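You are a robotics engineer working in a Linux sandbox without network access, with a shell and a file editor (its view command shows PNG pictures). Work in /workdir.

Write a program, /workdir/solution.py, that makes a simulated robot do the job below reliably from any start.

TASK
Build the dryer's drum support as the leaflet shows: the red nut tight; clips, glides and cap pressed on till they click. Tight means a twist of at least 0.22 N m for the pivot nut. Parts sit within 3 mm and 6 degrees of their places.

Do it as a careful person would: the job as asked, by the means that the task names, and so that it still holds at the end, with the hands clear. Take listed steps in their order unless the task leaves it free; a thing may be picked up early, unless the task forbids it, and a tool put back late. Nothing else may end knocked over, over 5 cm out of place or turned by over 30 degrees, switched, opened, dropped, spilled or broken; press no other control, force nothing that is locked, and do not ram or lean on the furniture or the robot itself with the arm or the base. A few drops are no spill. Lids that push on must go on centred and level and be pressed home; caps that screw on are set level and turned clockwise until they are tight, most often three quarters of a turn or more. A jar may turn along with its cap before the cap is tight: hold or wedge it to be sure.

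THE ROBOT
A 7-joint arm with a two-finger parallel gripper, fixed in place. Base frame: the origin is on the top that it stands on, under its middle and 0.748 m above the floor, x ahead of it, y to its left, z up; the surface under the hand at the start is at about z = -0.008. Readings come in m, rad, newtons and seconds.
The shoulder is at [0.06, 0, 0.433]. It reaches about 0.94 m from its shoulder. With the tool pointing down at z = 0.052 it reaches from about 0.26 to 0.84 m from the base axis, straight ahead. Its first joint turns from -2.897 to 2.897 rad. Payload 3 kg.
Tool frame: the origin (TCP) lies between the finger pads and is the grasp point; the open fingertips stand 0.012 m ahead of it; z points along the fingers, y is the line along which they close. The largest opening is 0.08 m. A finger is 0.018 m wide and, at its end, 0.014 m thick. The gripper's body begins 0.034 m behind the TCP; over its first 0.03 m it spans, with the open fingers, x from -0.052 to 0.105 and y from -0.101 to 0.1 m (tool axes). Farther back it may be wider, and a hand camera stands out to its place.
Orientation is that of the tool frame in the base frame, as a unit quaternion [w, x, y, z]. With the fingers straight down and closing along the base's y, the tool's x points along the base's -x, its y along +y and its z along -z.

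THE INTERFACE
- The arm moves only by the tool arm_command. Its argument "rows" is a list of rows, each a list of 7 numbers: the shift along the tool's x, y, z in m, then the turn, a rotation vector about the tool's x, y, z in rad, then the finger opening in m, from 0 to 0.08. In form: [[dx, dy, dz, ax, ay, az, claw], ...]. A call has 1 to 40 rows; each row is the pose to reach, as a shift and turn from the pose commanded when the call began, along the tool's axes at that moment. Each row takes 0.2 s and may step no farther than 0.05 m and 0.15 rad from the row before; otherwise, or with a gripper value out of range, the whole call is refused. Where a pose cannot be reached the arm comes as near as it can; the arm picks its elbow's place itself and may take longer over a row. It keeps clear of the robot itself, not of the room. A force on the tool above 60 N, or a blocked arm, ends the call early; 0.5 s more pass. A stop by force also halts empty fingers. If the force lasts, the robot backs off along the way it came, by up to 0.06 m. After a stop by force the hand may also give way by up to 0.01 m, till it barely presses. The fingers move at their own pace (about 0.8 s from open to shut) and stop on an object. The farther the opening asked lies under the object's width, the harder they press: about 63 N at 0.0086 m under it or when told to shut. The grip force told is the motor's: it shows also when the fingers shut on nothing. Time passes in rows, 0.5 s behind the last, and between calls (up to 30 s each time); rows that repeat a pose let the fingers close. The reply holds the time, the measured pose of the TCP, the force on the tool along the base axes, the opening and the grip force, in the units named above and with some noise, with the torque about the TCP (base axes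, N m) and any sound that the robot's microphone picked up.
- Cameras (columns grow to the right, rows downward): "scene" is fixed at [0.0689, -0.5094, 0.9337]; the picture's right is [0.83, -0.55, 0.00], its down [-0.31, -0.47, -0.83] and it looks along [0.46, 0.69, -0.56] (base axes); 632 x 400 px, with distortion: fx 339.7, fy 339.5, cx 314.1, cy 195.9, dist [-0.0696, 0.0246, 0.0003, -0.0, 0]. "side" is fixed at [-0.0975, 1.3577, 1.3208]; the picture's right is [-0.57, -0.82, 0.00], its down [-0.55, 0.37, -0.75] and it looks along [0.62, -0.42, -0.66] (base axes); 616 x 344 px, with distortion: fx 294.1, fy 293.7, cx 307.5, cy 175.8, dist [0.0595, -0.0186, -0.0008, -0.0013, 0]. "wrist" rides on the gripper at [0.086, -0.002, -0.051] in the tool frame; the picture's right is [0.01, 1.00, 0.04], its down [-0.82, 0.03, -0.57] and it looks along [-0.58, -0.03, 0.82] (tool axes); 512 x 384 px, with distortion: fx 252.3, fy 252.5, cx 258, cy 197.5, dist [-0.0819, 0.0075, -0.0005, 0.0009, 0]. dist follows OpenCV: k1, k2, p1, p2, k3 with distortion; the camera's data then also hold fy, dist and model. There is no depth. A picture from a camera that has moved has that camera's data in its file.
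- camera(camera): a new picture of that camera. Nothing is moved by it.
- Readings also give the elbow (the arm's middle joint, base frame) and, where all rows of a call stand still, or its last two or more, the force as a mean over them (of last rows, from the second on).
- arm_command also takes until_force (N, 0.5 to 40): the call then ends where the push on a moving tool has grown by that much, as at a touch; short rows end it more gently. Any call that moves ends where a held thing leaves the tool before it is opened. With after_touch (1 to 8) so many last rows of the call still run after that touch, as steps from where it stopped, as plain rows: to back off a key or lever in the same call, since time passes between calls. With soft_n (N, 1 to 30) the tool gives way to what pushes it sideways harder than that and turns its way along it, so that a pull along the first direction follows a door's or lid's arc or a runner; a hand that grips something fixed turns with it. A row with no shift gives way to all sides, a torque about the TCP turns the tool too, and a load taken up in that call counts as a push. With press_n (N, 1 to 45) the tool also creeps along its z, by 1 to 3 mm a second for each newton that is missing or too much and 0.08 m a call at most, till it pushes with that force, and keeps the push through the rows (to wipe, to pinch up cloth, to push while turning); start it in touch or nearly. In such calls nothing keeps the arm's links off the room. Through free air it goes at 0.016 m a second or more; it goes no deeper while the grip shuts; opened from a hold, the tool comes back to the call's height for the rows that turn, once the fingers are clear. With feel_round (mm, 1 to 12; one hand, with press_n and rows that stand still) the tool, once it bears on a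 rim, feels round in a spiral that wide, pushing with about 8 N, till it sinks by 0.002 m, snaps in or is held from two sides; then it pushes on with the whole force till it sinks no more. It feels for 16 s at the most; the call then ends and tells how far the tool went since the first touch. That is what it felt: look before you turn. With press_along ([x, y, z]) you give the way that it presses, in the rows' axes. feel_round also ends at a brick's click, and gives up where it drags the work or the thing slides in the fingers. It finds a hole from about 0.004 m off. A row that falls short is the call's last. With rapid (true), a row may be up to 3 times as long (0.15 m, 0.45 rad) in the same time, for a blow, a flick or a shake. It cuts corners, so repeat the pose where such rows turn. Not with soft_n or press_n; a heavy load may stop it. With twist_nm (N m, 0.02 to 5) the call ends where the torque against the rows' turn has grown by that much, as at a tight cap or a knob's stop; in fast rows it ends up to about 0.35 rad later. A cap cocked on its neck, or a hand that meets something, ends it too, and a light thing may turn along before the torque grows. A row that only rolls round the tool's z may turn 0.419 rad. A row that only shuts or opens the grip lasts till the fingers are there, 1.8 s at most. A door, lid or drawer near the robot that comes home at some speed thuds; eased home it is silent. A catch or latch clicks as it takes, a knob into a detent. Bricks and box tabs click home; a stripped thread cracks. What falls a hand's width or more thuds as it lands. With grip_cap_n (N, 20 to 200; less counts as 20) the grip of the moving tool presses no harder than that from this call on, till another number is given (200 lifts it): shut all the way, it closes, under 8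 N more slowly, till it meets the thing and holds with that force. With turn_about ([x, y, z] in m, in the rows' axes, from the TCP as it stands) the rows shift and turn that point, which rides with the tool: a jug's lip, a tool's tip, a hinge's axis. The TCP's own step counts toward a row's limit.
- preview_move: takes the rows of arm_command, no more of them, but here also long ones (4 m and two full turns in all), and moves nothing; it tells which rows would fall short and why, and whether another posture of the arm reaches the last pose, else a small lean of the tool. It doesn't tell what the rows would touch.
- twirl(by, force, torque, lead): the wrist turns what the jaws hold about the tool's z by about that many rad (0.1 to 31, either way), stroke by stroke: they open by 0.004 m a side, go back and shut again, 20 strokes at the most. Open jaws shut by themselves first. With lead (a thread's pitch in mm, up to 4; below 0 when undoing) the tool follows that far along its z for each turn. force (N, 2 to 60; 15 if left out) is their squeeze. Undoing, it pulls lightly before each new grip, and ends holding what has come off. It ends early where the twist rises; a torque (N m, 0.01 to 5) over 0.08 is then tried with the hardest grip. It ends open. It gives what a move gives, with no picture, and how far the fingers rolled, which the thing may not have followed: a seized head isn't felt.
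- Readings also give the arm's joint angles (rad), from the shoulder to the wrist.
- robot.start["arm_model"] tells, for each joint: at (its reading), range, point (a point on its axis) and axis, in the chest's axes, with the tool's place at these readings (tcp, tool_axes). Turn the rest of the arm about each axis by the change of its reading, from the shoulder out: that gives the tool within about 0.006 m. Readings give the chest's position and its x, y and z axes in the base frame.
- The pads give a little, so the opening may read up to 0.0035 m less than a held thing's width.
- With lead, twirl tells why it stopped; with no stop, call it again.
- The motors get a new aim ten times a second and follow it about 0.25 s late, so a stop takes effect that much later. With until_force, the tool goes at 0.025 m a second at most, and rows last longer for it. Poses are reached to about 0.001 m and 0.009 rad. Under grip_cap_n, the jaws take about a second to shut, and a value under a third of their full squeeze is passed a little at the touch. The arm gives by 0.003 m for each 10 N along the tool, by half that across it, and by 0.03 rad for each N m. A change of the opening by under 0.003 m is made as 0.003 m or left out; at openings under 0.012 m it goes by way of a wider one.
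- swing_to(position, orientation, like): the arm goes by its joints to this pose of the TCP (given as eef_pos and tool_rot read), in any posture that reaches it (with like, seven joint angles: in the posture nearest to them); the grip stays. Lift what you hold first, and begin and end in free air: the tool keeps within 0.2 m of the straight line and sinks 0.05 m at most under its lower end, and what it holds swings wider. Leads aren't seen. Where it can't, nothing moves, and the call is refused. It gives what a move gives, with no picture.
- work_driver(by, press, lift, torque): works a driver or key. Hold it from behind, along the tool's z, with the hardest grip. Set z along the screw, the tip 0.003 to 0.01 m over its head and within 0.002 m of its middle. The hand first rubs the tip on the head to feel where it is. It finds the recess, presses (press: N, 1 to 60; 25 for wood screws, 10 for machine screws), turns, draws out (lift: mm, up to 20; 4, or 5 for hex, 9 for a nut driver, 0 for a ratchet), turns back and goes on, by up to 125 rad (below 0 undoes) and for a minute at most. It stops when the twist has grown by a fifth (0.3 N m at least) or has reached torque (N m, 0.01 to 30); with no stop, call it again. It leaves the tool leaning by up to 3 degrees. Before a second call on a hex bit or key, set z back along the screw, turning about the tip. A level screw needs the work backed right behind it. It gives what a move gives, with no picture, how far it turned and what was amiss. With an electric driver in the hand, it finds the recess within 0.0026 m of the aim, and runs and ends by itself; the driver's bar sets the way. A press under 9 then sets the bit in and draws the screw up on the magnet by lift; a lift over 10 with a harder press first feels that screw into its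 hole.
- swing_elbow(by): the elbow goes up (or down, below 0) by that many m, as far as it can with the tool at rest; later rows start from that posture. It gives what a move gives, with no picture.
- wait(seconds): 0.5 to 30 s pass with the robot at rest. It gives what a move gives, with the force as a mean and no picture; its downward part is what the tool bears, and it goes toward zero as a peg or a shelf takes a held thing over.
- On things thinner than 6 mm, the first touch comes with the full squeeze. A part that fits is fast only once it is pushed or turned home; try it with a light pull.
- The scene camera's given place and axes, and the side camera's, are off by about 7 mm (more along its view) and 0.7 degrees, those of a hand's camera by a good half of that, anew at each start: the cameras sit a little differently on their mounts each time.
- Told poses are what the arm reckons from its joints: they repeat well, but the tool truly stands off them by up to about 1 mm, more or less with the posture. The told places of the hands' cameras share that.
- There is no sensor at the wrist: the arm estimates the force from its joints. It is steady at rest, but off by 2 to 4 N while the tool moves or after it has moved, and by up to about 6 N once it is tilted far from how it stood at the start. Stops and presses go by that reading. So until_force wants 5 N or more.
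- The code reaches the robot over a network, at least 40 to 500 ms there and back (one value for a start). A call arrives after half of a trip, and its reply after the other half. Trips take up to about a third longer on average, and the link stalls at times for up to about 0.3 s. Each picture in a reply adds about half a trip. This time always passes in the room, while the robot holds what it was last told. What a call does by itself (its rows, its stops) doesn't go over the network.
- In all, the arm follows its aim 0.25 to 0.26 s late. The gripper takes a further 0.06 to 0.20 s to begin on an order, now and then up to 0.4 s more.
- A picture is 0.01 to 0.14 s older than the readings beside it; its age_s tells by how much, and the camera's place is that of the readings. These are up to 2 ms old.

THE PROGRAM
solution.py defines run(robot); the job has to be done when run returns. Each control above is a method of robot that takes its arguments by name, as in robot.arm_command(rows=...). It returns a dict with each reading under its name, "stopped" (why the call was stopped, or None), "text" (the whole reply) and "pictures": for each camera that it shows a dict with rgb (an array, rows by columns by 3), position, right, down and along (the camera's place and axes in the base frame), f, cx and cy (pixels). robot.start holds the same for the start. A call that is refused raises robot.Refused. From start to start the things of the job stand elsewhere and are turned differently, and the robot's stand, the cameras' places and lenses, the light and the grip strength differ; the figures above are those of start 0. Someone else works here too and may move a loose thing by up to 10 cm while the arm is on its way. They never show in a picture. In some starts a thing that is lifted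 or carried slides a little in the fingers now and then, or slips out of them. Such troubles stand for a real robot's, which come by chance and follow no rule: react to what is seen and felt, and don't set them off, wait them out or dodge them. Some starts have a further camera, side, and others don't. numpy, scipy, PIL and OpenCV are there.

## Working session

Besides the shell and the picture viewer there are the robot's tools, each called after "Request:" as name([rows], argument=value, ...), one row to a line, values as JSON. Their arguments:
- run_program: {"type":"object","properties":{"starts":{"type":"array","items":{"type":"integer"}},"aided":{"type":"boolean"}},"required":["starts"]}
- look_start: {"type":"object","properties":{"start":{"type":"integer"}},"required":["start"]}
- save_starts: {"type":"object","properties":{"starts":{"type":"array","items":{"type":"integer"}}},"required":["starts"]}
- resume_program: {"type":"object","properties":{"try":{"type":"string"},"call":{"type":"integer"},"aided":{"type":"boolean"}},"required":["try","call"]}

Start 0 reads:
time_s: 0.0
eef_pos: [0.5075, 0.0436, 0.3156]
tool_rot: [0.0, 0.0, 1.0, 0.0]
wrist_force: [0.0, 0.0, 0.0]
wrist_torque: [0.0, 0.0, 0.0]
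finger_gap: 0.0799
grip_force: 0.1
joint angles: [0.056, -0.115, 0.042, 2.534, 0.007, 0.723, 0.091]
elbow: [0.105, 0.006, 0.756]
chest position: [-0.0001, -0.0001, 0.4332]
chest axes: [[1.0, 0.0, 0.0], [0.0, 1.0, 0.0], [0.0, 0.0, 1.0]]
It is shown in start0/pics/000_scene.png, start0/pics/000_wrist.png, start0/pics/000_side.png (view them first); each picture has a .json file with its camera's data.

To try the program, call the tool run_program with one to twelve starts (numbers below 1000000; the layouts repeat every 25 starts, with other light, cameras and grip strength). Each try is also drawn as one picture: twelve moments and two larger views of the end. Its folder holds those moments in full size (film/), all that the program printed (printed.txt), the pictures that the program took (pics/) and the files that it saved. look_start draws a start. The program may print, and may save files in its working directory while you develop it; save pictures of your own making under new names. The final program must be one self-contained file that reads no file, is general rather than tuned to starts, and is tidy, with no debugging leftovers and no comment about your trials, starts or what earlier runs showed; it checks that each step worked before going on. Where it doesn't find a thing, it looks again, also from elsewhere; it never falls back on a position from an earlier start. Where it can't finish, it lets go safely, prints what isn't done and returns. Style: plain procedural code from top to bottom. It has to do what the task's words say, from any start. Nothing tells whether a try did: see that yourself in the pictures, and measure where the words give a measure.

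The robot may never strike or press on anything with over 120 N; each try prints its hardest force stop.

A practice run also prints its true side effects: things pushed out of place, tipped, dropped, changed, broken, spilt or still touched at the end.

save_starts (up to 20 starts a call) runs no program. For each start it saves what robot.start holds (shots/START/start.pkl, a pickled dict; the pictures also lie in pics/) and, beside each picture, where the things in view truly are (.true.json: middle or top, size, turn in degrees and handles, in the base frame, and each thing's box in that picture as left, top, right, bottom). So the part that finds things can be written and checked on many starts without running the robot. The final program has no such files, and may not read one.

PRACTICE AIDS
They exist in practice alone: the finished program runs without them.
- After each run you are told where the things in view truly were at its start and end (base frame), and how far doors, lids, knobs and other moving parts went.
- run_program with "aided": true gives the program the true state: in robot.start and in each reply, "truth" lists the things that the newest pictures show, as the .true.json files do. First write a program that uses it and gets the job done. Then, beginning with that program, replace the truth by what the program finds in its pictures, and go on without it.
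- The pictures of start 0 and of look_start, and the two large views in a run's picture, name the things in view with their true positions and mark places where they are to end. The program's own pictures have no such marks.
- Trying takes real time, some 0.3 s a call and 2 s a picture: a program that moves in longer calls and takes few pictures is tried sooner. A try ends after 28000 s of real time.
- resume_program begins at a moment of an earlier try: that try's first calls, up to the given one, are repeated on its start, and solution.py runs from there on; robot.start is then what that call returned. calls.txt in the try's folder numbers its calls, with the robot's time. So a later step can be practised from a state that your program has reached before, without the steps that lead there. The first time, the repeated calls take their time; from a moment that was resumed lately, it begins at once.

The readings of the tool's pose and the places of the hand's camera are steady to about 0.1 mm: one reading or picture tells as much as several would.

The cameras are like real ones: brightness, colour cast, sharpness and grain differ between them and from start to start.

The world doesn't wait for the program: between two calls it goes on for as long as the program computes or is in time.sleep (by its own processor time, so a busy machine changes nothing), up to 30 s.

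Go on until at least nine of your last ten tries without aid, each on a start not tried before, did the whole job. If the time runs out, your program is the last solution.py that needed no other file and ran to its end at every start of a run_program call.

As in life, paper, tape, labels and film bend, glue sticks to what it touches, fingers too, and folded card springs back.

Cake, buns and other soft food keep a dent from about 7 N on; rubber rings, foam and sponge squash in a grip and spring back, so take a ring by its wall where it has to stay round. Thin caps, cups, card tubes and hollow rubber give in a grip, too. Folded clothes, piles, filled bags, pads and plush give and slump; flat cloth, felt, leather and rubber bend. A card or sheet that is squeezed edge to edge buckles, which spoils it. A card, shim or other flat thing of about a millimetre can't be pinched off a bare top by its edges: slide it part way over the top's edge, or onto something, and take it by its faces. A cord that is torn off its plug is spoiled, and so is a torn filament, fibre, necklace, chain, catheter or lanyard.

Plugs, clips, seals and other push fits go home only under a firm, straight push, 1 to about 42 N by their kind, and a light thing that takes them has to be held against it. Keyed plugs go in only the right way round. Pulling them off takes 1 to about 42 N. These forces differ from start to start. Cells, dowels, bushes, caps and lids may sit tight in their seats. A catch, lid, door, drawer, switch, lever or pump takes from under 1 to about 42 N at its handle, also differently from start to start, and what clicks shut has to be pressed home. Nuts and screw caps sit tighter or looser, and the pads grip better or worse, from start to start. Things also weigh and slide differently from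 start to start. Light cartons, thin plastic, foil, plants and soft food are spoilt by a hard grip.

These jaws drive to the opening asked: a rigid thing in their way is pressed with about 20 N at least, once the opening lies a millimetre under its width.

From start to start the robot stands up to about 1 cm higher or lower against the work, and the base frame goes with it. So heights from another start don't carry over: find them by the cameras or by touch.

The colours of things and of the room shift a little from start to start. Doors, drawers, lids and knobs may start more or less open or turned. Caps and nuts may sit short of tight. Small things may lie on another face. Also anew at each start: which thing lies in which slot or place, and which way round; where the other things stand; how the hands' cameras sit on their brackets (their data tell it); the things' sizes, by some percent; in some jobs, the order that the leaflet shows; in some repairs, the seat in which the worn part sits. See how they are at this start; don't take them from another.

```bash
cd /workdir && ls -laR . | head -50 && cat start0/pics/*.json && nproc && free -g && python3 -V
```

```text
.:
total 16
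drwxr-xr-x  4 agent agent 4096 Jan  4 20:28 .
drwxr-xr-x 22 root  root  4096 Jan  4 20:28 ..
drwxr-xr-x  2 agent agent 4096 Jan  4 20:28 pics
drwxr-xr-x  3 agent agent 4096 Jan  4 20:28 start0

./pics:
total 8
drwxr-xr-x 2 agent agent 4096 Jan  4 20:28 .
drwxr-xr-x 4 agent agent 4096 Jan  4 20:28 ..

./start0:
total 12
drwxr-xr-x 3 agent agent 4096 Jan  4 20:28 .
drwxr-xr-x 4 agent agent 4096 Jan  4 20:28 ..
drwxr-xr-x 2 agent agent 4096 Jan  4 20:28 pics

./start0/pics:
total 1104
drwxr-xr-x 2 agent agent   4096 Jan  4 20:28 .
drwxr-xr-x 3 agent agent   4096 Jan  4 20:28 ..
-rw-r--r-- 1 agent agent    274 Jan  1  1970 000_scene.json
-rw-r--r-- 1 agent agent 452788 Jan  1  1970 000_scene.png
-rw-r--r-- 1 agent agent    278 Jan  1  1970 000_side.json
-rw-r--r-- 1 agent agent 387107 Jan  1  1970 000_side.png
-rw-r--r-- 1 agent agent    279 Jan  1  1970 000_wrist.json
-rw-r--r-- 1 agent agent 262546 Jan  1  1970 000_wrist.png
{"position": [0.0689, -0.5094, 0.9337], "right": [0.8325, -0.554, 0.0], "down": [-0.3113, -0.4678, -0.8272], "along": [0.4583, 0.6886, -0.5619], "f": 339.7, "cx": 314.1, "cy": 195.9, "fy": 339.5, "dist": [-0.0696, 0.0246, 0.0003, -0.0, 0], "model": "radial", "age_s": 0.026}{"position": [-0.0975, 1.3577, 1.3208], "right": [-0.5655, -0.8247, 0.0], "down": [-0.545, 0.3737, -0.7505], "along": [0.619, -0.4244, -0.6608], "f": 294.1, "cx": 307.5, "cy": 175.8, "fy": 293.7, "dist": [0.0595, -0.0186, -0.0008, -0.0013, 0], "model": "radial", "age_s": 0.026}{"position": [0.4215, 0.0431, 0.3661], "right": [-0.0054, 0.9991, -0.0425], "down": [0.8185, 0.0288, 0.5738], "along": [0.5745, -0.0317, -0.8179], "f": 252.3, "cx": 258.0, "cy": 197.5, "fy": 252.5, "dist": [-0.0819, 0.0075, -0.0005, 0.0009, 0], "model": "radial", "age_s": 0.056}2
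               total        used        free      shared  buff/cache   available
Mem:               3           0           3           0           0           3
Swap:              0           0           0
Python 3.13.15
```

View /workdir/start0/pics/000_scene.png

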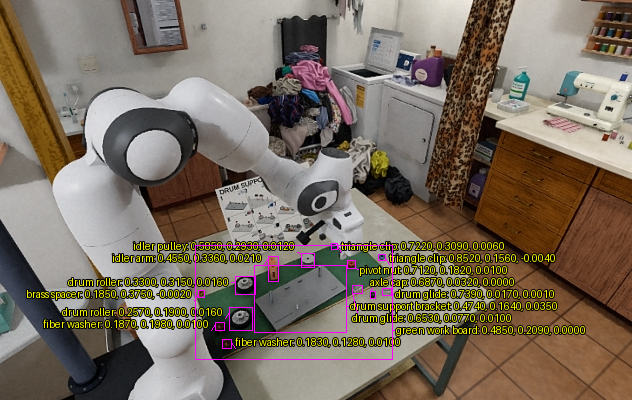

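View /workdir/start0/pics/000_wrist.png

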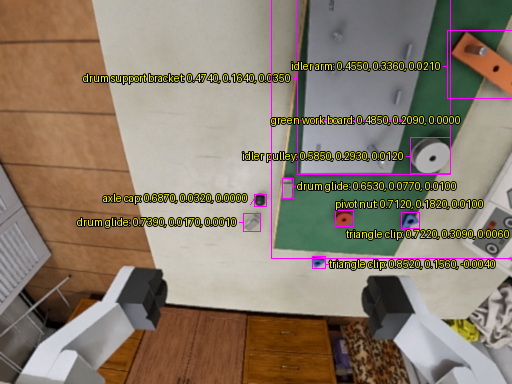

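View /workdir/start0/pics/000_side.png

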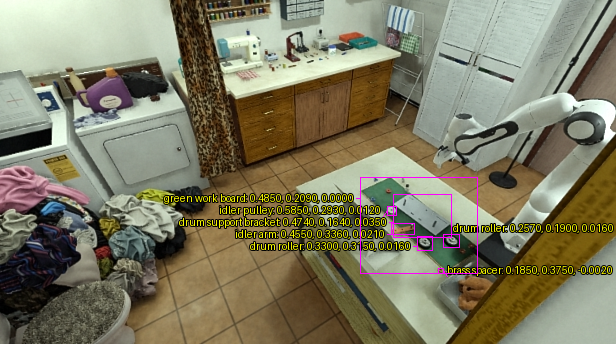

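Request:
save_starts(starts=[0,1,2,3,4,5,6,7,8,9,10,11])

```text
shots/0: start.pkl, pics/000_scene.true.json, pics/000_wrist.true.json, pics/000_side.true.json
shots/1: start.pkl, pics/000_scene.true.json, pics/000_wrist.true.json, pics/000_side.true.json
shots/2: start.pkl, pics/000_scene.true.json, pics/000_wrist.true.json, pics/000_side.true.json
shots/3: start.pkl, pics/000_scene.true.json, pics/000_wrist.true.json, pics/000_side.true.json
shots/4: start.pkl, pics/000_scene.true.json, pics/000_wrist.true.json, pics/000_side.true.json
shots/5: start.pkl, pics/000_scene.true.json, pics/000_wrist.true.json, pics/000_side.true.json
shots/6: start.pkl, pics/000_scene.true.json, pics/000_wrist.true.json, pics/000_side.true.json
shots/7: start.pkl, pics/000_scene.true.json, pics/000_wrist.true.json, pics/000_side.true.json
shots/8: start.pkl, pics/000_scene.true.json, pics/000_wrist.true.json, pics/000_side.true.json
shots/9: start.pkl, pics/000_scene.true.json, pics/000_wrist.true.json
shots/10: start.pkl, pics/000_scene.true.json, pics/000_wrist.true.json
shots/11: start.pkl, pics/000_scene.true.json, pics/000_wrist.true.json, pics/000_side.true.json
```

```bash
cd /workdir && ls -R shots | head -40; ls pics | head; cat shots/0/*scene*.true.json shots/0/pics/*scene*.true.json; pip list 2>/dev/null; which gcc g++ cc
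```

```text
shots:
0
1
10
11
2
3
4
5
6
7
8
9

shots/0:
pics
start.pkl

shots/0/pics:
000_scene.json
000_scene.png
000_scene.true.json
000_side.json
000_side.png
000_side.true.json
000_wrist.json
000_wrist.png
000_wrist.true.json

shots/1:
pics
start.pkl

shots/1/pics:
000_scene.json
000_scene.png
000_scene.true.json
000_side.json
000_side.png
000_side.true.json
{"time_s": 0.0, "things": [{"name": "drum support bracket", "centre": [0.474, 0.164, 0.035], "size": [0.291, 0.146, 0.068], "yaw": 2.0, "tilt": 0, "foot_top_z": [0.001, 0.07], "box": [254, 265, 346, 332]}, {"name": "idler arm", "centre": [0.455, 0.336, 0.021], "size": [0.123, 0.027, 0.039], "yaw": -112.0, "tilt": 0, "foot_top_z": [0.001, 0.04], "box": [268, 256, 278, 281]}, {"name": "idler pulley", "centre": [0.585, 0.293, 0.012], "size": [0.05, 0.05, 0.021], "yaw": -125.0, "tilt": 0, "foot_top_z": [0.001, 0.023], "box": [301, 253, 314, 267]}, {"name": "drum roller", "centre": [0.33, 0.315, 0.016], "size": [0.072, 0.072, 0.029], "yaw": -158.0, "tilt": 0, "foot_top_z": [0.001, 0.03], "box": [235, 276, 255, 294]}, {"name": "fiber washer", "centre": [0.187, 0.198, 0.01], "size": [0.027, 0.027, 0.003], "yaw": 169.0, "tilt": 0, "foot_top_z": [0.009, 0.012], "box": [215, 322, 224, 330]}, {"name": "brass spacer", "centre": [0.185, 0.375, -0.002], "size": [0.021, 0.021, 0.012], "yaw": -35.0, "tilt": 0, "foot_top_z": [-0.008, 0.003], "box": [198, 290, 204, 297]}, {"name": "drum roller", "centre": [0.257, 0.19, 0.016], "size": [0.072, 0.072, 0.029], "yaw": -113.0, "tilt": 0, "foot_top_z": [0.001, 0.03], "box": [229, 307, 252, 330]}, {"name": "fiber washer", "centre": [0.183, 0.128, 0.01], "size": [0.027, 0.027, 0.003], "yaw": -171.0, "tilt": 0, "foot_top_z": [0.009, 0.012], "box": [222, 339, 231, 348]}, {"name": "pivot nut",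 "centre": [0.712, 0.182, 0.01], "size": [0.029, 0.029, 0.016], "yaw": 32.0, "tilt": 0, "foot_top_z": [0.001, 0.018], "box": [347, 260, 355, 268]}, {"name": "axle cap", "centre": [0.687, 0.032, 0.0], "size": [0.019, 0.019, 0.016], "yaw": -13.0, "tilt": 0, "foot_top_z": [-0.008, 0.007], "box": [370, 291, 375, 298]}, {"name": "triangle clip", "centre": [0.722, 0.309, 0.006], "size": [0.029, 0.026, 0.009], "yaw": -121.0, "tilt": 0, "foot_top_z": [0.001, 0.01], "box": [331, 243, 337, 249]}, {"name": "drum glide", "centre": [0.653, 0.077, 0.01], "size": [0.031, 0.016, 0.017], "yaw": -179.0, "tilt": 0, "foot_top_z": [0.001, 0.019], "box": [352, 285, 362, 293]}, {"name": "triangle clip", "centre": [0.852, 0.156, -0.004], "size": [0.029, 0.026, 0.009], "yaw": -101.0, "tilt": 0, "foot_top_z": [-0.008, 0.001], "box": [378, 254, 385, 260]}, {"name": "drum glide", "centre": [0.739, 0.017, 0.001], "size": [0.031, 0.016, 0.017], "yaw": 140.0, "tilt": 0, "foot_top_z": [-0.008, 0.009], "box": [382, 288, 391, 295]}, {"name": "green work board", "centre": [0.485, 0.209, 0.0], "size": [0.67, 0.264, 0.017], "yaw": -4.0, "tilt": 0, "foot_top_z": [-0.008, 0.009], "box": [195, 245, 392, 359]}]}cat: 'shots/0/*scene*.true.json': No such file or directory
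which: no gcc in (/usr/local/sbin:/usr/local/bin:/usr/sbin:/usr/bin:/sbin:/bin)
which: no g++ in (/usr/local/sbin:/usr/local/bin:/usr/sbin:/usr/bin:/sbin:/bin)
which: no cc in (/usr/local/sbin:/usr/local/bin:/usr/sbin:/usr/bin:/sbin:/bin)
```

Request:
save_starts(starts=[12,13,14,15,16,17,18,19,20,21,22,23,24,25,26,50])

```text
shots/12: start.pkl, pics/000_scene.true.json, pics/000_wrist.true.json, pics/000_side.true.json
shots/13: start.pkl, pics/000_scene.true.json, pics/000_wrist.true.json, pics/000_side.true.json
shots/14: start.pkl, pics/000_scene.true.json, pics/000_wrist.true.json, pics/000_side.true.json
shots/15: start.pkl, pics/000_scene.true.json, pics/000_wrist.true.json, pics/000_side.true.json
shots/16: start.pkl, pics/000_scene.true.json, pics/000_wrist.true.json, pics/000_side.true.json
shots/17: start.pkl, pics/000_scene.true.json, pics/000_wrist.true.json, pics/000_side.true.json
shots/18: start.pkl, pics/000_scene.true.json, pics/000_wrist.true.json, pics/000_side.true.json
shots/19: start.pkl, pics/000_scene.true.json, pics/000_wrist.true.json, pics/000_side.true.json
shots/20: start.pkl, pics/000_scene.true.json, pics/000_wrist.true.json, pics/000_side.true.json
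shots/21: start.pkl, pics/000_scene.true.json, pics/000_wrist.true.json
shots/22: start.pkl, pics/000_scene.true.json, pics/000_wrist.true.json, pics/000_side.true.json
shots/23: start.pkl, pics/000_scene.true.json, pics/000_wrist.true.json, pics/000_side.true.json
shots/24: start.pkl, pics/000_scene.true.json, pics/000_wrist.true.json, pics/000_side.true.json
shots/25: start.pkl, pics/000_scene.true.json, pics/000_wrist.true.json, pics/000_side.true.json
shots/26: start.pkl, pics/000_scene.true.json, pics/000_wrist.true.json, pics/000_side.true.json
shots/50: start.pkl, pics/000_scene.true.json, pics/000_wrist.true.json, pics/000_side.true.json
```

```bash
cd /workdir && python3 -c "
import pickle
d=pickle.load(open('shots/0/start.pkl','rb'))
for k,v in d.items():
    if k=='pictures':
        for c in v: print(c,{a:(b if a!='rgb' else b.shape) for a,b in v[c].items()})
    else: print(k,v)
import cv2,scipy,numpy
print(cv2.__version__,scipy.__version__,numpy.__version__)
"; python3 -c "
import pkgutil
print([m.name for m in pkgutil.iter_modules() if 'site-packages' in str(m.module_finder)])"
```

```text
stopped None
text time_s: 0.0
eef_pos: [0.5075, 0.0436, 0.3156]
tool_rot: [0.0, 0.0, 1.0, 0.0]
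wrist_force: [0.0, 0.0, 0.0]
wrist_torque: [0.0, 0.0, 0.0]
finger_gap: 0.0799
grip_force: 0.1
joint angles: [0.056, -0.115, 0.042, 2.534, 0.007, 0.723, 0.091]
elbow: [0.105, 0.006, 0.756]
chest position: [-0.0001, -0.0001, 0.4332]
chest axes: [[1.0, 0.0, 0.0], [0.0, 1.0, 0.0], [0.0, 0.0, 1.0]]
time_s 0.0
eef_pos [0.5075, 0.0436, 0.3156]
tool_rot [0.0, 0.0, 1.0, 0.0]
wrist_force [0.0, 0.0, 0.0]
wrist_torque [0.0, 0.0, 0.0]
finger_gap 0.0799
grip_force 0.1
joint angles [0.056, -0.115, 0.042, 2.534, 0.007, 0.723, 0.091]
elbow [0.105, 0.006, 0.756]
chest position [-0.0001, -0.0001, 0.4332]
chest axes [[1.0, 0.0, 0.0], [0.0, 1.0, 0.0], [0.0, 0.0, 1.0]]
scene {'position': array([ 0.0689, -0.5094,  0.9337]), 'right': array([ 0.8325, -0.554 ,  0.    ]), 'down': array([-0.3113, -0.4678, -0.8272]), 'along': array([ 0.4583,  0.6886, -0.5619]), 'f': 339.7, 'cx': 314.1, 'cy': 195.9, 'fy': 339.5, 'dist': array([-0.0696,  0.0246,  0.0003, -0.    ,  0.    ]), 'model': 'radial', 'age_s': 0.026, 'rgb': (400, 632, 3)}
wrist {'position': array([0.4215, 0.0431, 0.3661]), 'right': array([-0.0054,  0.9991, -0.0425]), 'down': array([0.8185, 0.0288, 0.5738]), 'along': array([ 0.5745, -0.0317, -0.8179]), 'f': 252.3, 'cx': 258.0, 'cy': 197.5, 'fy': 252.5, 'dist': array([-0.0819,  0.0075, -0.0005,  0.0009,  0.    ]), 'model': 'radial', 'age_s': 0.056, 'rgb': (384, 512, 3)}
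side {'position': array([-0.0975,  1.3577,  1.3208]), 'right': array([-0.5655, -0.8247,  0.    ]), 'down': array([-0.545 ,  0.3737, -0.7505]), 'along': array([ 0.619 , -0.4244, -0.6608]), 'f': 294.1, 'cx': 307.5, 'cy': 175.8, 'fy': 293.7, 'dist': array([ 0.0595, -0.0186, -0.0008, -0.0013,  0.    ]), 'model': 'radial', 'age_s': 0.026, 'rgb': (344, 616, 3)}
arm_model {'at': [0.0562, -0.11467, 0.04154, 2.53404, 0.00768, 0.72257, 0.09163], 'range': [[-2.86234, 2.86234], [-1.72788, 1.72788], [-2.86234, 2.86234], [0.10472, 3.03687], [-2.86234, 2.86234], [-0.57596, 3.12414], [-3.64774, 2.07694]], 'point': [[0.06, 0.0, 0.0], [0.06, 0.0, 0.0], [0.0239, -0.002, 0.314], [0.1055, 0.006, 0.3234], [0.4198, 0.0356, 0.0898], [0.4198, 0.0356, 0.0898], [0.5074, 0.0437, -0.0173]], 'axis': [[0.0, 0.0, 1.0], [-0.0562, 0.9984, 0.0], [-0.1142, -0.0064, 0.9934], [-0.0973, 0.9952, -0.0047], [0.6582, 0.0608, -0.7504], [-0.0916, 0.9958, 0.0003], [-0.0005, 0.0003, -1.0]], 'slides': [False, False, False, False, False, False, False], 'tcp': [0.5073, 0.0437, -0.1173], 'tool_axes': [[-1.0, -0.0001, 0.0005], [-0.0001, 1.0, 0.0003], [-0.0005, 0.0003, -1.0]]}
4.12.0 1.16.1 2.3.5
['OpenGL', 'PIL', 'absl', 'etils', 'fsspec', 'glfw', 'importlib_resources', 'mujoco', 'numpy', 'scipy', 'typing_extensions', 'zipp']
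```

```bash
cd /workdir && mkdir -p v && cat > tl.py <<'E'
import pickle,json,glob,numpy as np,cv2
def truth(s):
    out={}
    for f in sorted(glob.glob(f'shots/{s}/pics/*.true.json')):
        for t in json.load(open(f))['things']:
            out[(t['name'],tuple(t['centre']))]=t
    return list(out.values())
def start(s): return pickle.load(open(f'shots/{s}/start.pkl','rb'))
def grid(ims,n):
    h=max(i.shape[0] for i in ims);w=max(i.shape[1] for i in ims)
    r=(len(ims)+n-1)//n
    G=np.zeros((r*h,n*w,3),np.uint8)
    for k,i in enumerate(ims):
        if i.ndim==2: i=np.dstack([i]*3)
        G[k//n*h:k//n*h+i.shape[0],k%n*w:k%n*w+i.shape[1]]=i
    return G
def save(n,im): cv2.imwrite('/workdir/v/'+n+'.png',im[...,::-1] if im.ndim==3 else im)
E
python3 -c "
from tl import *
for s in list(range(27))+[50]:
    T=truth(s); d=start(s)
    print(s,len(T),d['eef_pos'],d['pictures']['scene']['position'].round(2),d['pictures']['wrist']['f'],d['pictures']['wrist']['rgb'].shape,[ (t['centre'],t['size'],t['yaw']) for t in T if 'bracket' in t['name']])
ims=[]
for s in range(12):
    ims.append(start(s)['pictures']['scene']['rgb'])
save('a',grid(ims,3))
"
```

```text
0 15 [0.5075, 0.0436, 0.3156] [ 0.07 -0.51  0.93] 252.3 (384, 512, 3) [([0.474, 0.164, 0.035], [0.291, 0.146, 0.068], 2.0)]
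1 16 [0.4811, 0.2863, 0.2764] [1.57 0.88 0.83] 219.6 (384, 512, 3) [([0.514, 0.416, 0.035], [0.301, 0.151, 0.071], -56.0)]
2 16 [0.483, -0.048, 0.2752] [0.73 1.81 0.71] 218.9 (384, 512, 3) [([0.424, 0.238, 0.037], [0.309, 0.155, 0.073], -125.0)]
3 16 [0.493, 0.2656, 0.3256] [0.22 0.5  0.54] 232.8 (384, 512, 3) [([0.484, 0.196, 0.041], [0.321, 0.161, 0.075], -45.0)]
4 16 [0.417, -0.1485, 0.2546] [0.05 0.65 0.54] 238.9 (384, 512, 3) [([0.504, 0.066, 0.036], [0.317, 0.158, 0.074], -21.0)]
5 16 [0.359, -0.331, 0.3311] [0.44 0.82 0.59] 211.5 (384, 512, 3) [([0.328, -0.039, 0.044], [0.295, 0.147, 0.069], -145.0)]
6 15 [0.3814, 0.3148, 0.2992] [1.55 0.79 0.85] 225.2 (384, 512, 3) [([0.544, 0.038, 0.039], [0.287, 0.143, 0.067], 176.0)]
7 16 [0.472, 0.1101, 0.2998] [1.55 0.82 0.77] 240.8 (384, 512, 3) [([0.444, 0.451, 0.037], [0.277, 0.139, 0.065], -61.0)]
8 16 [0.1688, 0.4631, 0.255] [1.23 0.76 0.39] 281.6 (384, 512, 3) [([0.399, 0.466, 0.032], [0.286, 0.143, 0.067], -6.0)]
9 16 [0.3423, 0.2989, 0.3561] [0.22 0.64 0.54] 250.3 (384, 512, 3) [([0.397, 0.241, 0.039], [0.293, 0.147, 0.069], -81.0)]
10 16 [0.4849, 0.007, 0.2761] [0.22 0.5  0.7 ] 240.9 (384, 512, 3) [([0.472, 0.146, 0.042], [0.296, 0.148, 0.069], -14.0)]
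11 16 [0.4706, 0.214, 0.2777] [0.06 0.5  0.54] 241.8 (384, 512, 3) [([0.539, 0.03, 0.034], [0.277, 0.139, 0.065], -19.0)]
12 16 [0.632, 0.2282, 0.2772] [1.02 1.11 0.58] 210.5 (384, 512, 3) [([0.392, 0.548, 0.043], [0.323, 0.161, 0.076], -73.0)]
13 16 [0.4507, -0.1618, 0.3607] [1.12 0.88 0.57] 235.6 (384, 512, 3) [([0.544, 0.294, 0.037], [0.307, 0.153, 0.072], 88.0)]
14 16 [0.5411, 0.0464, 0.3607] [ 0.22 -0.64  0.54] 250.2 (384, 512, 3) [([0.452, -0.152, 0.041], [0.296, 0.148, 0.069], 121.0)]
15 16 [0.4395, 0.2053, 0.3648] [1.77 0.13 0.73] 246.7 (384, 512, 3) [([0.517, 0.316, 0.044], [0.309, 0.155, 0.073], -95.0)]
16 16 [0.4549, -0.0377, 0.3388] [ 0.4  -0.64  0.7 ] 227.7 (384, 512, 3) [([0.473, -0.152, 0.04], [0.3, 0.15, 0.07], -41.0)]
17 12 [0.4624, -0.0733, 0.3342] [-0.55  0.33  0.47] 234.1 (384, 512, 3) [([0.472, 0.196, 0.04], [0.283, 0.141, 0.066], -2.0)]
18 16 [0.3034, 0.3852, 0.2792] [1.39 0.31 0.62] 250.6 (384, 512, 3) [([0.563, 0.287, 0.042], [0.284, 0.142, 0.067], 170.0)]
19 16 [0.4413, 0.3063, 0.2614] [ 0.4  -0.49  0.54] 210.4 (384, 512, 3) [([0.432, -0.027, 0.043], [0.287, 0.144, 0.067], -145.0)]
20 16 [0.2918, 0.4207, 0.2588] [ 0.22 -0.49  0.54] 249.0 (384, 512, 3) [([0.466, 0.039, 0.036], [0.294, 0.147, 0.069], -101.0)]
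21 16 [0.4937, 0.2098, 0.3406] [0.06 0.5  0.54] 270.8 (384, 512, 3) [([0.507, 0.131, 0.036], [0.29, 0.145, 0.068], -6.0)]
22 16 [0.2719, 0.4388, 0.3173] [1.83 0.96 1.18] 261.8 (384, 512, 3) [([0.508, 0.407, 0.04], [0.323, 0.161, 0.076], 80.0)]
23 15 [0.4891, -0.1643, 0.2764] [0.22 0.64 0.7 ] 255.6 (384, 512, 3) [([0.491, 0.148, 0.04], [0.312, 0.156, 0.073], -3.0)]
24 16 [0.2791, 0.3537, 0.3571] [0.4  0.64 0.54] 235.5 (384, 512, 3) [([0.458, 0.244, 0.037], [0.306, 0.153, 0.072], 7.0)]
25 16 [0.482, 0.0549, 0.2646] [ 0.4  -0.49  0.54] 269.0 (384, 512, 3) [([0.474, 0.164, 0.035], [0.291, 0.146, 0.068], 2.0)]
26 15 [0.1493, 0.4589, 0.3093] [0.91 1.31 0.51] 279.1 (384, 512, 3) [([0.514, 0.416, 0.035], [0.301, 0.151, 0.071], -56.0)]
50 16 [0.2302, 0.4908, 0.3518] [ 0.07 -0.71  0.5 ] 230.6 (384, 512, 3) [([0.474, 0.164, 0.035], [0.291, 0.146, 0.068], 2.0)]
```

View /workdir/v/a.png

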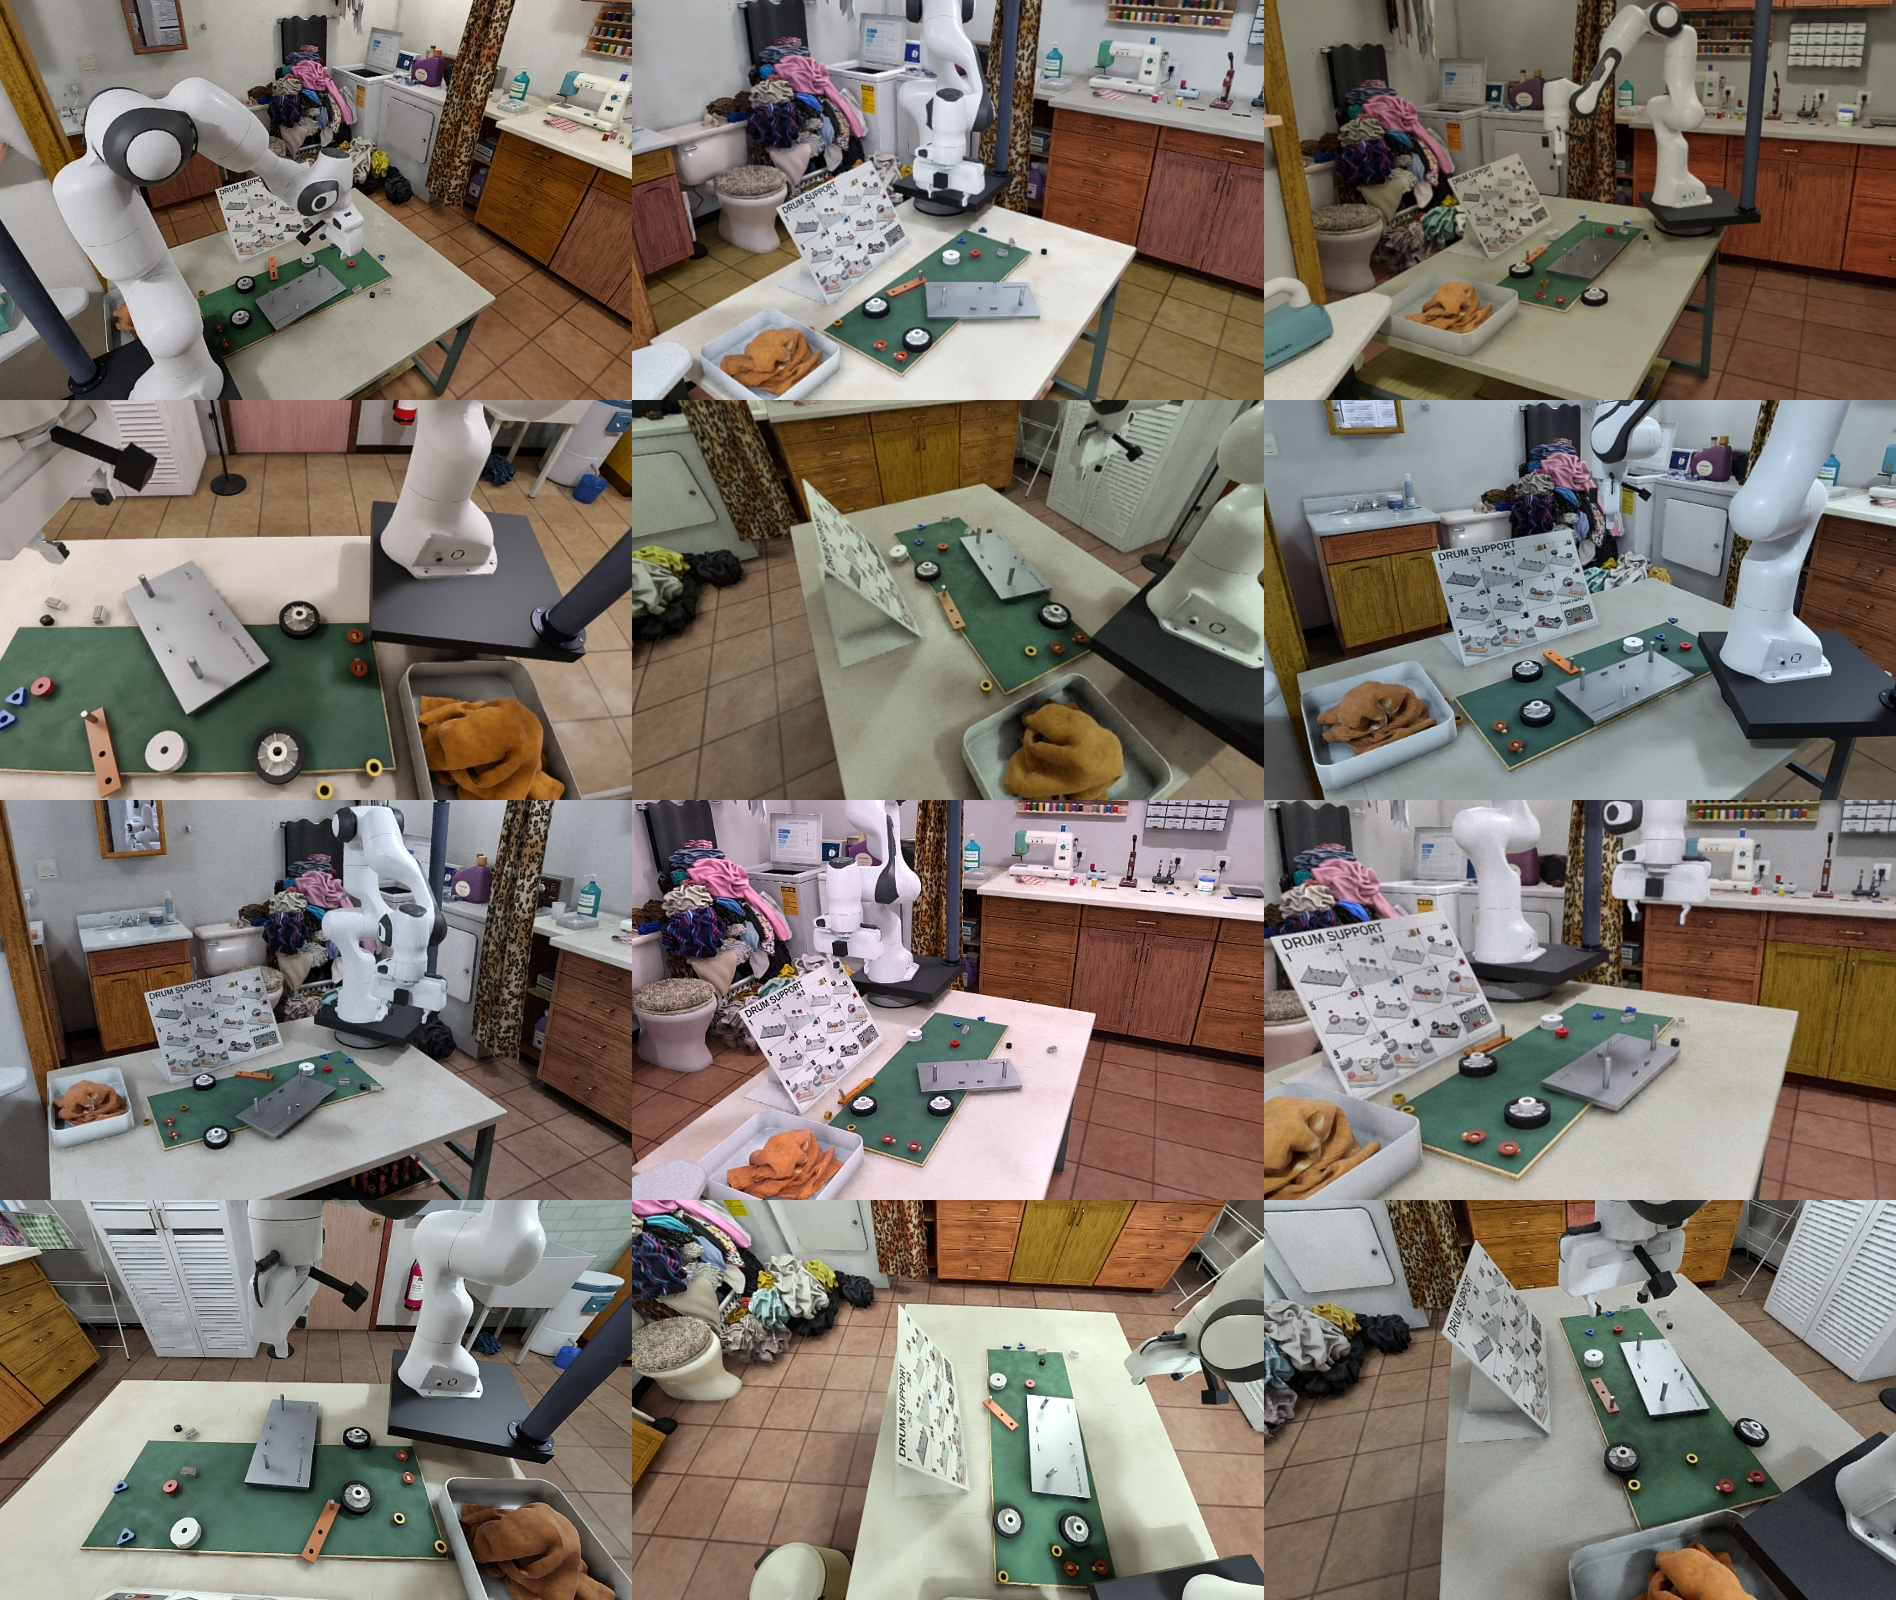

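```bash
cd /workdir && python3 -c "
from tl import *
ims=[]
col={'drum support bracket':(150,150,150),'idler arm':(255,140,0),'idler pulley':(255,255,255),'drum roller':(90,90,90),'fiber washer':(200,80,40),'brass spacer':(255,255,0),'pivot nut':(255,0,0),'axle cap':(255,0,255),'triangle clip':(60,100,255),'drum glide':(0,255,255),'green work board':(0,160,0)}
for s in range(25):
    im=np.zeros((380,380,3),np.uint8)+20
    P=lambda x,y:(int(215-y*230),int(290-x*230))
    cv2.circle(im,P(0,0),int(.26*230),(80,80,80));cv2.circle(im,P(0,0),int(.84*230),(80,80,80))
    for t in truth(s):
        c=np.array(t['centre'][:2]);a=np.radians(t['yaw']);R=np.array([[np.cos(a),-np.sin(a)],[np.sin(a),np.cos(a)]])
        pts=[P(*(c+R@(np.array(q)*t['size'][:2])/2)) for q in [(1,1),(1,-1),(-1,-1),(-1,1)]]
        cv2.polylines(im,[np.array(pts)],True,col.get(t['name'],(255,128,128)))
    cv2.putText(im,str(s),(5,20),0,.6,(255,255,255));cv2.rectangle(im,(0,0),(379,379),(100,100,100))
    ims.append(im)
    r=[(round(np.hypot(t['centre'][0]-.06,t['centre'][1]),3),t['name']) for t in truth(s)]
    print(s,sorted(r)[:2],sorted(r)[-2:],[(t['name'],t['tilt']) for t in truth(s) if t['tilt']])
save('a',grid(ims,5))
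im=start(8)['pictures']['scene']['rgb'][100:310,0:250]
im2=start(5)['pictures']['scene']['rgb'][120:280,155:350]
save('b',grid([cv2.resize(im,None,fx=4,fy=4,interpolation=cv2.INTER_CUBIC),cv2.resize(im2,None,fx=5,fy=5,interpolation=cv2.INTER_CUBIC)],2))
for s in (1,26,0,25,50):
  print(s)
  for t in truth(s): print('  ',t['name'],t['centre'],t['size'],t['yaw'],t['foot_top_z'],{k:v for k,v in t.items() if k not in('name','centre','size','yaw','foot_top_z','box','tilt')})
"
```

```text
0 [(np.float64(0.178), 'fiber washer'), (np.float64(0.235), 'fiber washer')] [(np.float64(0.731), 'triangle clip'), (np.float64(0.807), 'triangle clip')] []
1 [(np.float64(0.249), 'triangle clip'), (np.float64(0.289), 'triangle clip')] [(np.float64(0.8), 'fiber washer'), (np.float64(0.831), 'fiber washer')] [('drum support bracket', 3), ('axle cap', 180)]
2 [(np.float64(0.155), 'axle cap'), (np.float64(0.165), 'triangle clip')] [(np.float64(0.721), 'fiber washer'), (np.float64(0.801), 'brass spacer')] [('idler pulley', 13)]
3 [(np.float64(0.205), 'fiber washer'), (np.float64(0.261), 'fiber washer')] [(np.float64(0.773), 'triangle clip'), (np.float64(0.789), 'triangle clip')] [('drum support bracket', 2)]
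4 [(np.float64(0.192), 'fiber washer'), (np.float64(0.245), 'drum roller')] [(np.float64(0.755), 'drum glide'), (np.float64(0.786), 'triangle clip')] [('drum support bracket', 2), ('idler pulley', 11)]
5 [(np.float64(0.209), 'drum glide'), (np.float64(0.223), 'pivot nut')] [(np.float64(0.634), 'drum support leaflet'), (np.float64(0.671), 'brass spacer')] [('drum glide', 90)]
6 [(np.float64(0.177), 'triangle clip'), (np.float64(0.186), 'triangle clip')] [(np.float64(0.78), 'fiber washer'), (np.float64(0.8), 'brass spacer')] [('drum roller', 11)]
7 [(np.float64(0.32), 'idler pulley'), (np.float64(0.329), 'triangle clip')] [(np.float64(0.799), 'fiber washer'), (np.float64(0.831), 'fiber washer')] [('drum support bracket', 1), ('idler arm', 21), ('brass spacer', 90), ('axle cap', 180)]
8 [(np.float64(0.307), 'idler pulley'), (np.float64(0.332), 'triangle clip')] [(np.float64(0.76), 'fiber washer'), (np.float64(0.794), 'fiber washer')] [('drum support bracket', 2)]
9 [(np.float64(0.232), 'fiber washer'), (np.float64(0.253), 'drum roller')] [(np.float64(0.799), 'triangle clip'), (np.float64(0.81), 'triangle clip')] [('drum support bracket', 3), ('drum roller', 11)]
10 [(np.float64(0.182), 'fiber washer'), (np.float64(0.245), 'fiber washer')] [(np.float64(0.804), 'triangle clip'), (np.float64(0.805), 'triangle clip')] [('triangle clip', 36)]
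11 [(np.float64(0.163), 'fiber washer'), (np.float64(0.205), 'fiber washer')] [(np.float64(0.791), 'triangle clip'), (np.float64(0.797), 'drum glide')] [('drum roller', 10)]
12 [(np.float64(0.32), 'triangle clip'), (np.float64(0.323), 'triangle clip')] [(np.float64(0.811), 'fiber washer'), (np.float64(0.839), 'fiber washer')] [('drum support bracket', 1)]
13 [(np.float64(0.137), 'triangle clip'), (np.float64(0.202), 'triangle clip')] [(np.float64(0.767), 'brass spacer'), (np.float64(0.782), 'fiber washer')] [('drum support bracket', 1), ('drum glide', 26)]
14 [(np.float64(0.173), 'fiber washer'), (np.float64(0.221), 'fiber washer')] [(np.float64(0.772), 'drum glide'), (np.float64(0.795), 'triangle clip')] [('triangle clip', 25), ('triangle clip', 29), ('drum glide', 90)]
15 [(np.float64(0.235), 'triangle clip'), (np.float64(0.261), 'triangle clip')] [(np.float64(0.787), 'drum roller'), (np.float64(0.795), 'fiber washer')] [('drum support bracket', 1), ('idler arm', 21)]
16 [(np.float64(0.144), 'fiber washer'), (np.float64(0.195), 'fiber washer')] [(np.float64(0.774), 'triangle clip'), (np.float64(0.83), 'triangle clip')] []
17 [(np.float64(0.259), 'fiber washer'), (np.float64(0.315), 'drum roller')] [(np.float64(0.74), 'triangle clip'), (np.float64(0.828), 'triangle clip')] []
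18 [(np.float64(0.314), 'triangle clip'), (np.float64(0.343), 'triangle clip')] [(np.float64(0.802), 'fiber washer'), (np.float64(0.828), 'fiber washer')] [('drum glide', 27)]
19 [(np.float64(0.141), 'drum glide'), (np.float64(0.161), 'axle cap')] [(np.float64(0.685), 'brass spacer'), (np.float64(0.776), 'brass spacer')] []
20 [(np.float64(0.198), 'fiber washer'), (np.float64(0.245), 'fiber washer')] [(np.float64(0.73), 'triangle clip'), (np.float64(0.831), 'triangle clip')] [('drum support bracket', 1), ('idler arm', 20)]
21 [(np.float64(0.185), 'fiber washer'), (np.float64(0.24), 'drum roller')] [(np.float64(0.808), 'drum glide'), (np.float64(0.817), 'triangle clip')] [('idler arm', 12), ('drum glide', 90)]
22 [(np.float64(0.252), 'triangle clip'), (np.float64(0.332), 'idler pulley')] [(np.float64(0.766), 'fiber washer'), (np.float64(0.799), 'fiber washer')] [('drum support bracket', 1), ('brass spacer', 90)]
23 [(np.float64(0.17), 'fiber washer'), (np.float64(0.23), 'fiber washer')] [(np.float64(0.738), 'triangle clip'), (np.float64(0.818), 'triangle clip')] []
24 [(np.float64(0.207), 'fiber washer'), (np.float64(0.255), 'fiber washer')] [(np.float64(0.737), 'drum glide'), (np.float64(0.825), 'triangle clip')] []
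1
   drum support bracket [0.514, 0.416, 0.035] [0.301, 0.151, 0.071] -56.0 [-0.009, 0.079] {}
   idler arm [0.565, 0.206, 0.022] [0.128, 0.028, 0.04] 159.0 [0.002, 0.042] {}
   idler pulley [0.368, 0.241, 0.013] [0.052, 0.052, 0.022] -49.0 [0.002, 0.024] {}
   brass spacer [0.846, 0.096, -0.002] [0.022, 0.022, 0.012] -10.0 [-0.008, 0.004] {}
   drum roller [0.694, 0.191, 0.017] [0.074, 0.074, 0.03] -108.0 [0.002, 0.032] {}
   fiber washer [0.806, 0.288, 0.011] [0.028, 0.028, 0.003] 161.0 [0.009, 0.012] {}
   brass spacer [0.796, 0.145, 0.008] [0.022, 0.022, 0.012] 87.0 [0.002, 0.014] {}
   drum roller [0.746, 0.354, 0.017] [0.074, 0.074, 0.03] 114.0 [0.002, 0.032] {}
   fiber washer [0.813, 0.352, 0.011] [0.028, 0.028, 0.003] -7.0 [0.009, 0.012] {}
   pivot nut [0.309, 0.297, 0.01] [0.03, 0.03, 0.017] -75.0 [0.002, 0.019] {}
   axle cap [0.163, 0.476, 0.0] [0.02, 0.02, 0.016] -40.0 [-0.008, 0.008] {}
   triangle clip [0.125, 0.24, -0.003] [0.03, 0.027, 0.009] -4.0 [-0.008, 0.001] {}
   drum glide [0.253, 0.368, 0.011] [0.032, 0.016, 0.018] 92.0 [0.002, 0.02] {}
   triangle clip [0.248, 0.219, 0.006] [0.03, 0.027, 0.009] -12.0 [0.002, 0.011] {}
   drum glide [0.177, 0.368, 0.011] [0.032, 0.016, 0.018] 34.0 [0.002, 0.02] {}
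   green work board [0.507, 0.282, 0.001] [0.676, 0.263, 0.017] 175.0 [-0.008, 0.009] {}
26
   drum support bracket [0.514, 0.416, 0.035] [0.301, 0.151, 0.071] -56.0 [-0.009, 0.079] {}
   idler arm [0.565, 0.206, 0.022] [0.128, 0.028, 0.04] 159.0 [0.002, 0.042] {}
   idler pulley [0.368, 0.241, 0.013] [0.052, 0.052, 0.022] -49.0 [0.002, 0.024] {}
   brass spacer [0.846, 0.096, -0.002] [0.022, 0.022, 0.012] -10.0 [-0.008, 0.004] {}
   drum roller [0.694, 0.191, 0.017] [0.074, 0.074, 0.03] -108.0 [0.002, 0.032] {}
   fiber washer [0.806, 0.288, 0.011] [0.028, 0.028, 0.003] 161.0 [0.009, 0.012] {}
   brass spacer [0.796, 0.145, 0.008] [0.022, 0.022, 0.012] 87.0 [0.002, 0.014] {}
   drum roller [0.746, 0.354, 0.017] [0.074, 0.074, 0.03] 114.0 [0.002, 0.032] {}
   fiber washer [0.813, 0.352, 0.011] [0.028, 0.028, 0.003] -7.0 [0.009, 0.012] {}
   pivot nut [0.309, 0.297, 0.01] [0.03, 0.03, 0.017] -75.0 [0.002, 0.019] {}
   axle cap [0.159, 0.485, 0.0] [0.02, 0.02, 0.016] -45.0 [-0.008, 0.008] {}
   triangle clip [0.125, 0.24, -0.003] [0.03, 0.027, 0.009] -4.0 [-0.008, 0.001] {}
   drum glide [0.253, 0.368, 0.011] [0.032, 0.016, 0.018] 92.0 [0.002, 0.02] {}
   triangle clip [0.248, 0.219, 0.006] [0.03, 0.027, 0.009] -12.0 [0.002, 0.011] {}
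   drum glide [0.177, 0.368, 0.011] [0.032, 0.016, 0.018] 34.0 [0.002, 0.02] {}
0
   drum support bracket [0.474, 0.164, 0.035] [0.291, 0.146, 0.068] 2.0 [0.001, 0.07] {}
   idler arm [0.455, 0.336, 0.021] [0.123, 0.027, 0.039] -112.0 [0.001, 0.04] {}
   idler pulley [0.585, 0.293, 0.012] [0.05, 0.05, 0.021] -125.0 [0.001, 0.023] {}
   drum roller [0.33, 0.315, 0.016] [0.072, 0.072, 0.029] -158.0 [0.001, 0.03] {}
   fiber washer [0.187, 0.198, 0.01] [0.027, 0.027, 0.003] 169.0 [0.009, 0.012] {}
   brass spacer [0.185, 0.375, -0.002] [0.021, 0.021, 0.012] -35.0 [-0.008, 0.003] {}
   drum roller [0.257, 0.19, 0.016] [0.072, 0.072, 0.029] -113.0 [0.001, 0.03] {}
   fiber washer [0.183, 0.128, 0.01] [0.027, 0.027, 0.003] -171.0 [0.009, 0.012] {}
   pivot nut [0.712, 0.182, 0.01] [0.029, 0.029, 0.016] 32.0 [0.001, 0.018] {}
   axle cap [0.687, 0.032, 0.0] [0.019, 0.019, 0.016] -13.0 [-0.008, 0.007] {}
   triangle clip [0.722, 0.309, 0.006] [0.029, 0.026, 0.009] -121.0 [0.001, 0.01] {}
   drum glide [0.653, 0.077, 0.01] [0.031, 0.016, 0.017] -179.0 [0.001, 0.019] {}
   triangle clip [0.852, 0.156, -0.004] [0.029, 0.026, 0.009] -101.0 [-0.008, 0.001] {}
   drum glide [0.739, 0.017, 0.001] [0.031, 0.016, 0.017] 140.0 [-0.008, 0.009] {}
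   green work board [0.485, 0.209, 0.0] [0.67, 0.264, 0.017] -4.0 [-0.008, 0.009] {}
25
   drum support bracket [0.474, 0.164, 0.035] [0.291, 0.146, 0.068] 2.0 [0.001, 0.07] {}
   idler arm [0.455, 0.336, 0.021] [0.123, 0.027, 0.039] -112.0 [0.001, 0.04] {}
   idler pulley [0.585, 0.293, 0.012] [0.05, 0.05, 0.021] -125.0 [0.001, 0.023] {}
   brass spacer [0.145, 0.327, -0.002] [0.021, 0.021, 0.012] -37.0 [-0.008, 0.003] {}
   drum roller [0.33, 0.315, 0.016] [0.072, 0.072, 0.029] -158.0 [0.001, 0.03] {}
   fiber washer [0.187, 0.198, 0.01] [0.027, 0.027, 0.003] 169.0 [0.009, 0.012] {}
   brass spacer [0.185, 0.376, -0.002] [0.021, 0.021, 0.012] -35.0 [-0.008, 0.003] {}
   drum roller [0.257, 0.19, 0.016] [0.072, 0.072, 0.029] -113.0 [0.001, 0.03] {}
   fiber washer [0.183, 0.128, 0.01] [0.027, 0.027, 0.003] -171.0 [0.009, 0.012] {}
   pivot nut [0.712, 0.183, 0.01] [0.029, 0.029, 0.016] 32.0 [0.001, 0.018] {}
   axle cap [0.687, 0.032, 0.0] [0.019, 0.019, 0.016] -13.0 [-0.008, 0.007] {}
   triangle clip [0.722, 0.309, 0.006] [0.029, 0.026, 0.009] -121.0 [0.001, 0.01] {}
   drum glide [0.653, 0.078, 0.01] [0.031, 0.016, 0.017] -179.0 [0.001, 0.019] {}
   triangle clip [0.852, 0.157, -0.004] [0.029, 0.026, 0.009] -101.0 [-0.008, 0.001] {}
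   drum glide [0.739, 0.017, 0.001] [0.031, 0.016, 0.017] 140.0 [-0.008, 0.009] {}
   green work board [0.485, 0.209, 0.0] [0.67, 0.264, 0.017] -4.0 [-0.008, 0.009] {}
50
   drum support bracket [0.474, 0.164, 0.035] [0.291, 0.146, 0.068] 2.0 [0.001, 0.07] {}
   idler arm [0.455, 0.336, 0.021] [0.123, 0.027, 0.039] -112.0 [0.001, 0.04] {}
   idler pulley [0.585, 0.293, 0.012] [0.05, 0.05, 0.021] -125.0 [0.001, 0.023] {}
   brass spacer [0.145, 0.327, -0.002] [0.021, 0.021, 0.012] -37.0 [-0.008, 0.003] {}
   drum roller [0.33, 0.315, 0.016] [0.072, 0.072, 0.029] -158.0 [0.001, 0.03] {}
   fiber washer [0.187, 0.198, 0.01] [0.027, 0.027, 0.003] 169.0 [0.009, 0.012] {}
   brass spacer [0.185, 0.375, -0.002] [0.021, 0.021, 0.012] -35.0 [-0.008, 0.003] {}
   drum roller [0.257, 0.19, 0.016] [0.072, 0.072, 0.029] -113.0 [0.001, 0.03] {}
   fiber washer [0.183, 0.128, 0.01] [0.027, 0.027, 0.003] -171.0 [0.009, 0.012] {}
   pivot nut [0.712, 0.182, 0.01] [0.029, 0.029, 0.016] 32.0 [0.001, 0.018] {}
   axle cap [0.687, 0.032, 0.0] [0.019, 0.019, 0.016] -13.0 [-0.008, 0.007] {}
   triangle clip [0.722, 0.309, 0.006] [0.029, 0.026, 0.009] -121.0 [0.001, 0.01] {}
   drum glide [0.653, 0.077, 0.01] [0.031, 0.016, 0.017] -179.0 [0.001, 0.019] {}
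   triangle clip [0.852, 0.156, -0.004] [0.029, 0.026, 0.009] -101.0 [-0.008, 0.001] {}
   drum glide [0.739, 0.017, 0.001] [0.031, 0.016, 0.017] 140.0 [-0.008, 0.009] {}Traceback (most recent call last):
  File "<string>", line 23, in <module>
    for t in truth(s): print('  ',t['name'],t['centre'],t['size'],t['yaw'],t['foot_top_z'],{k:v for k,v in t.items() if k not in('name','centre','size','yaw','foot_top_z','box','tilt')})
                                                        ~^^^^^^^^
KeyError: 'size'
```

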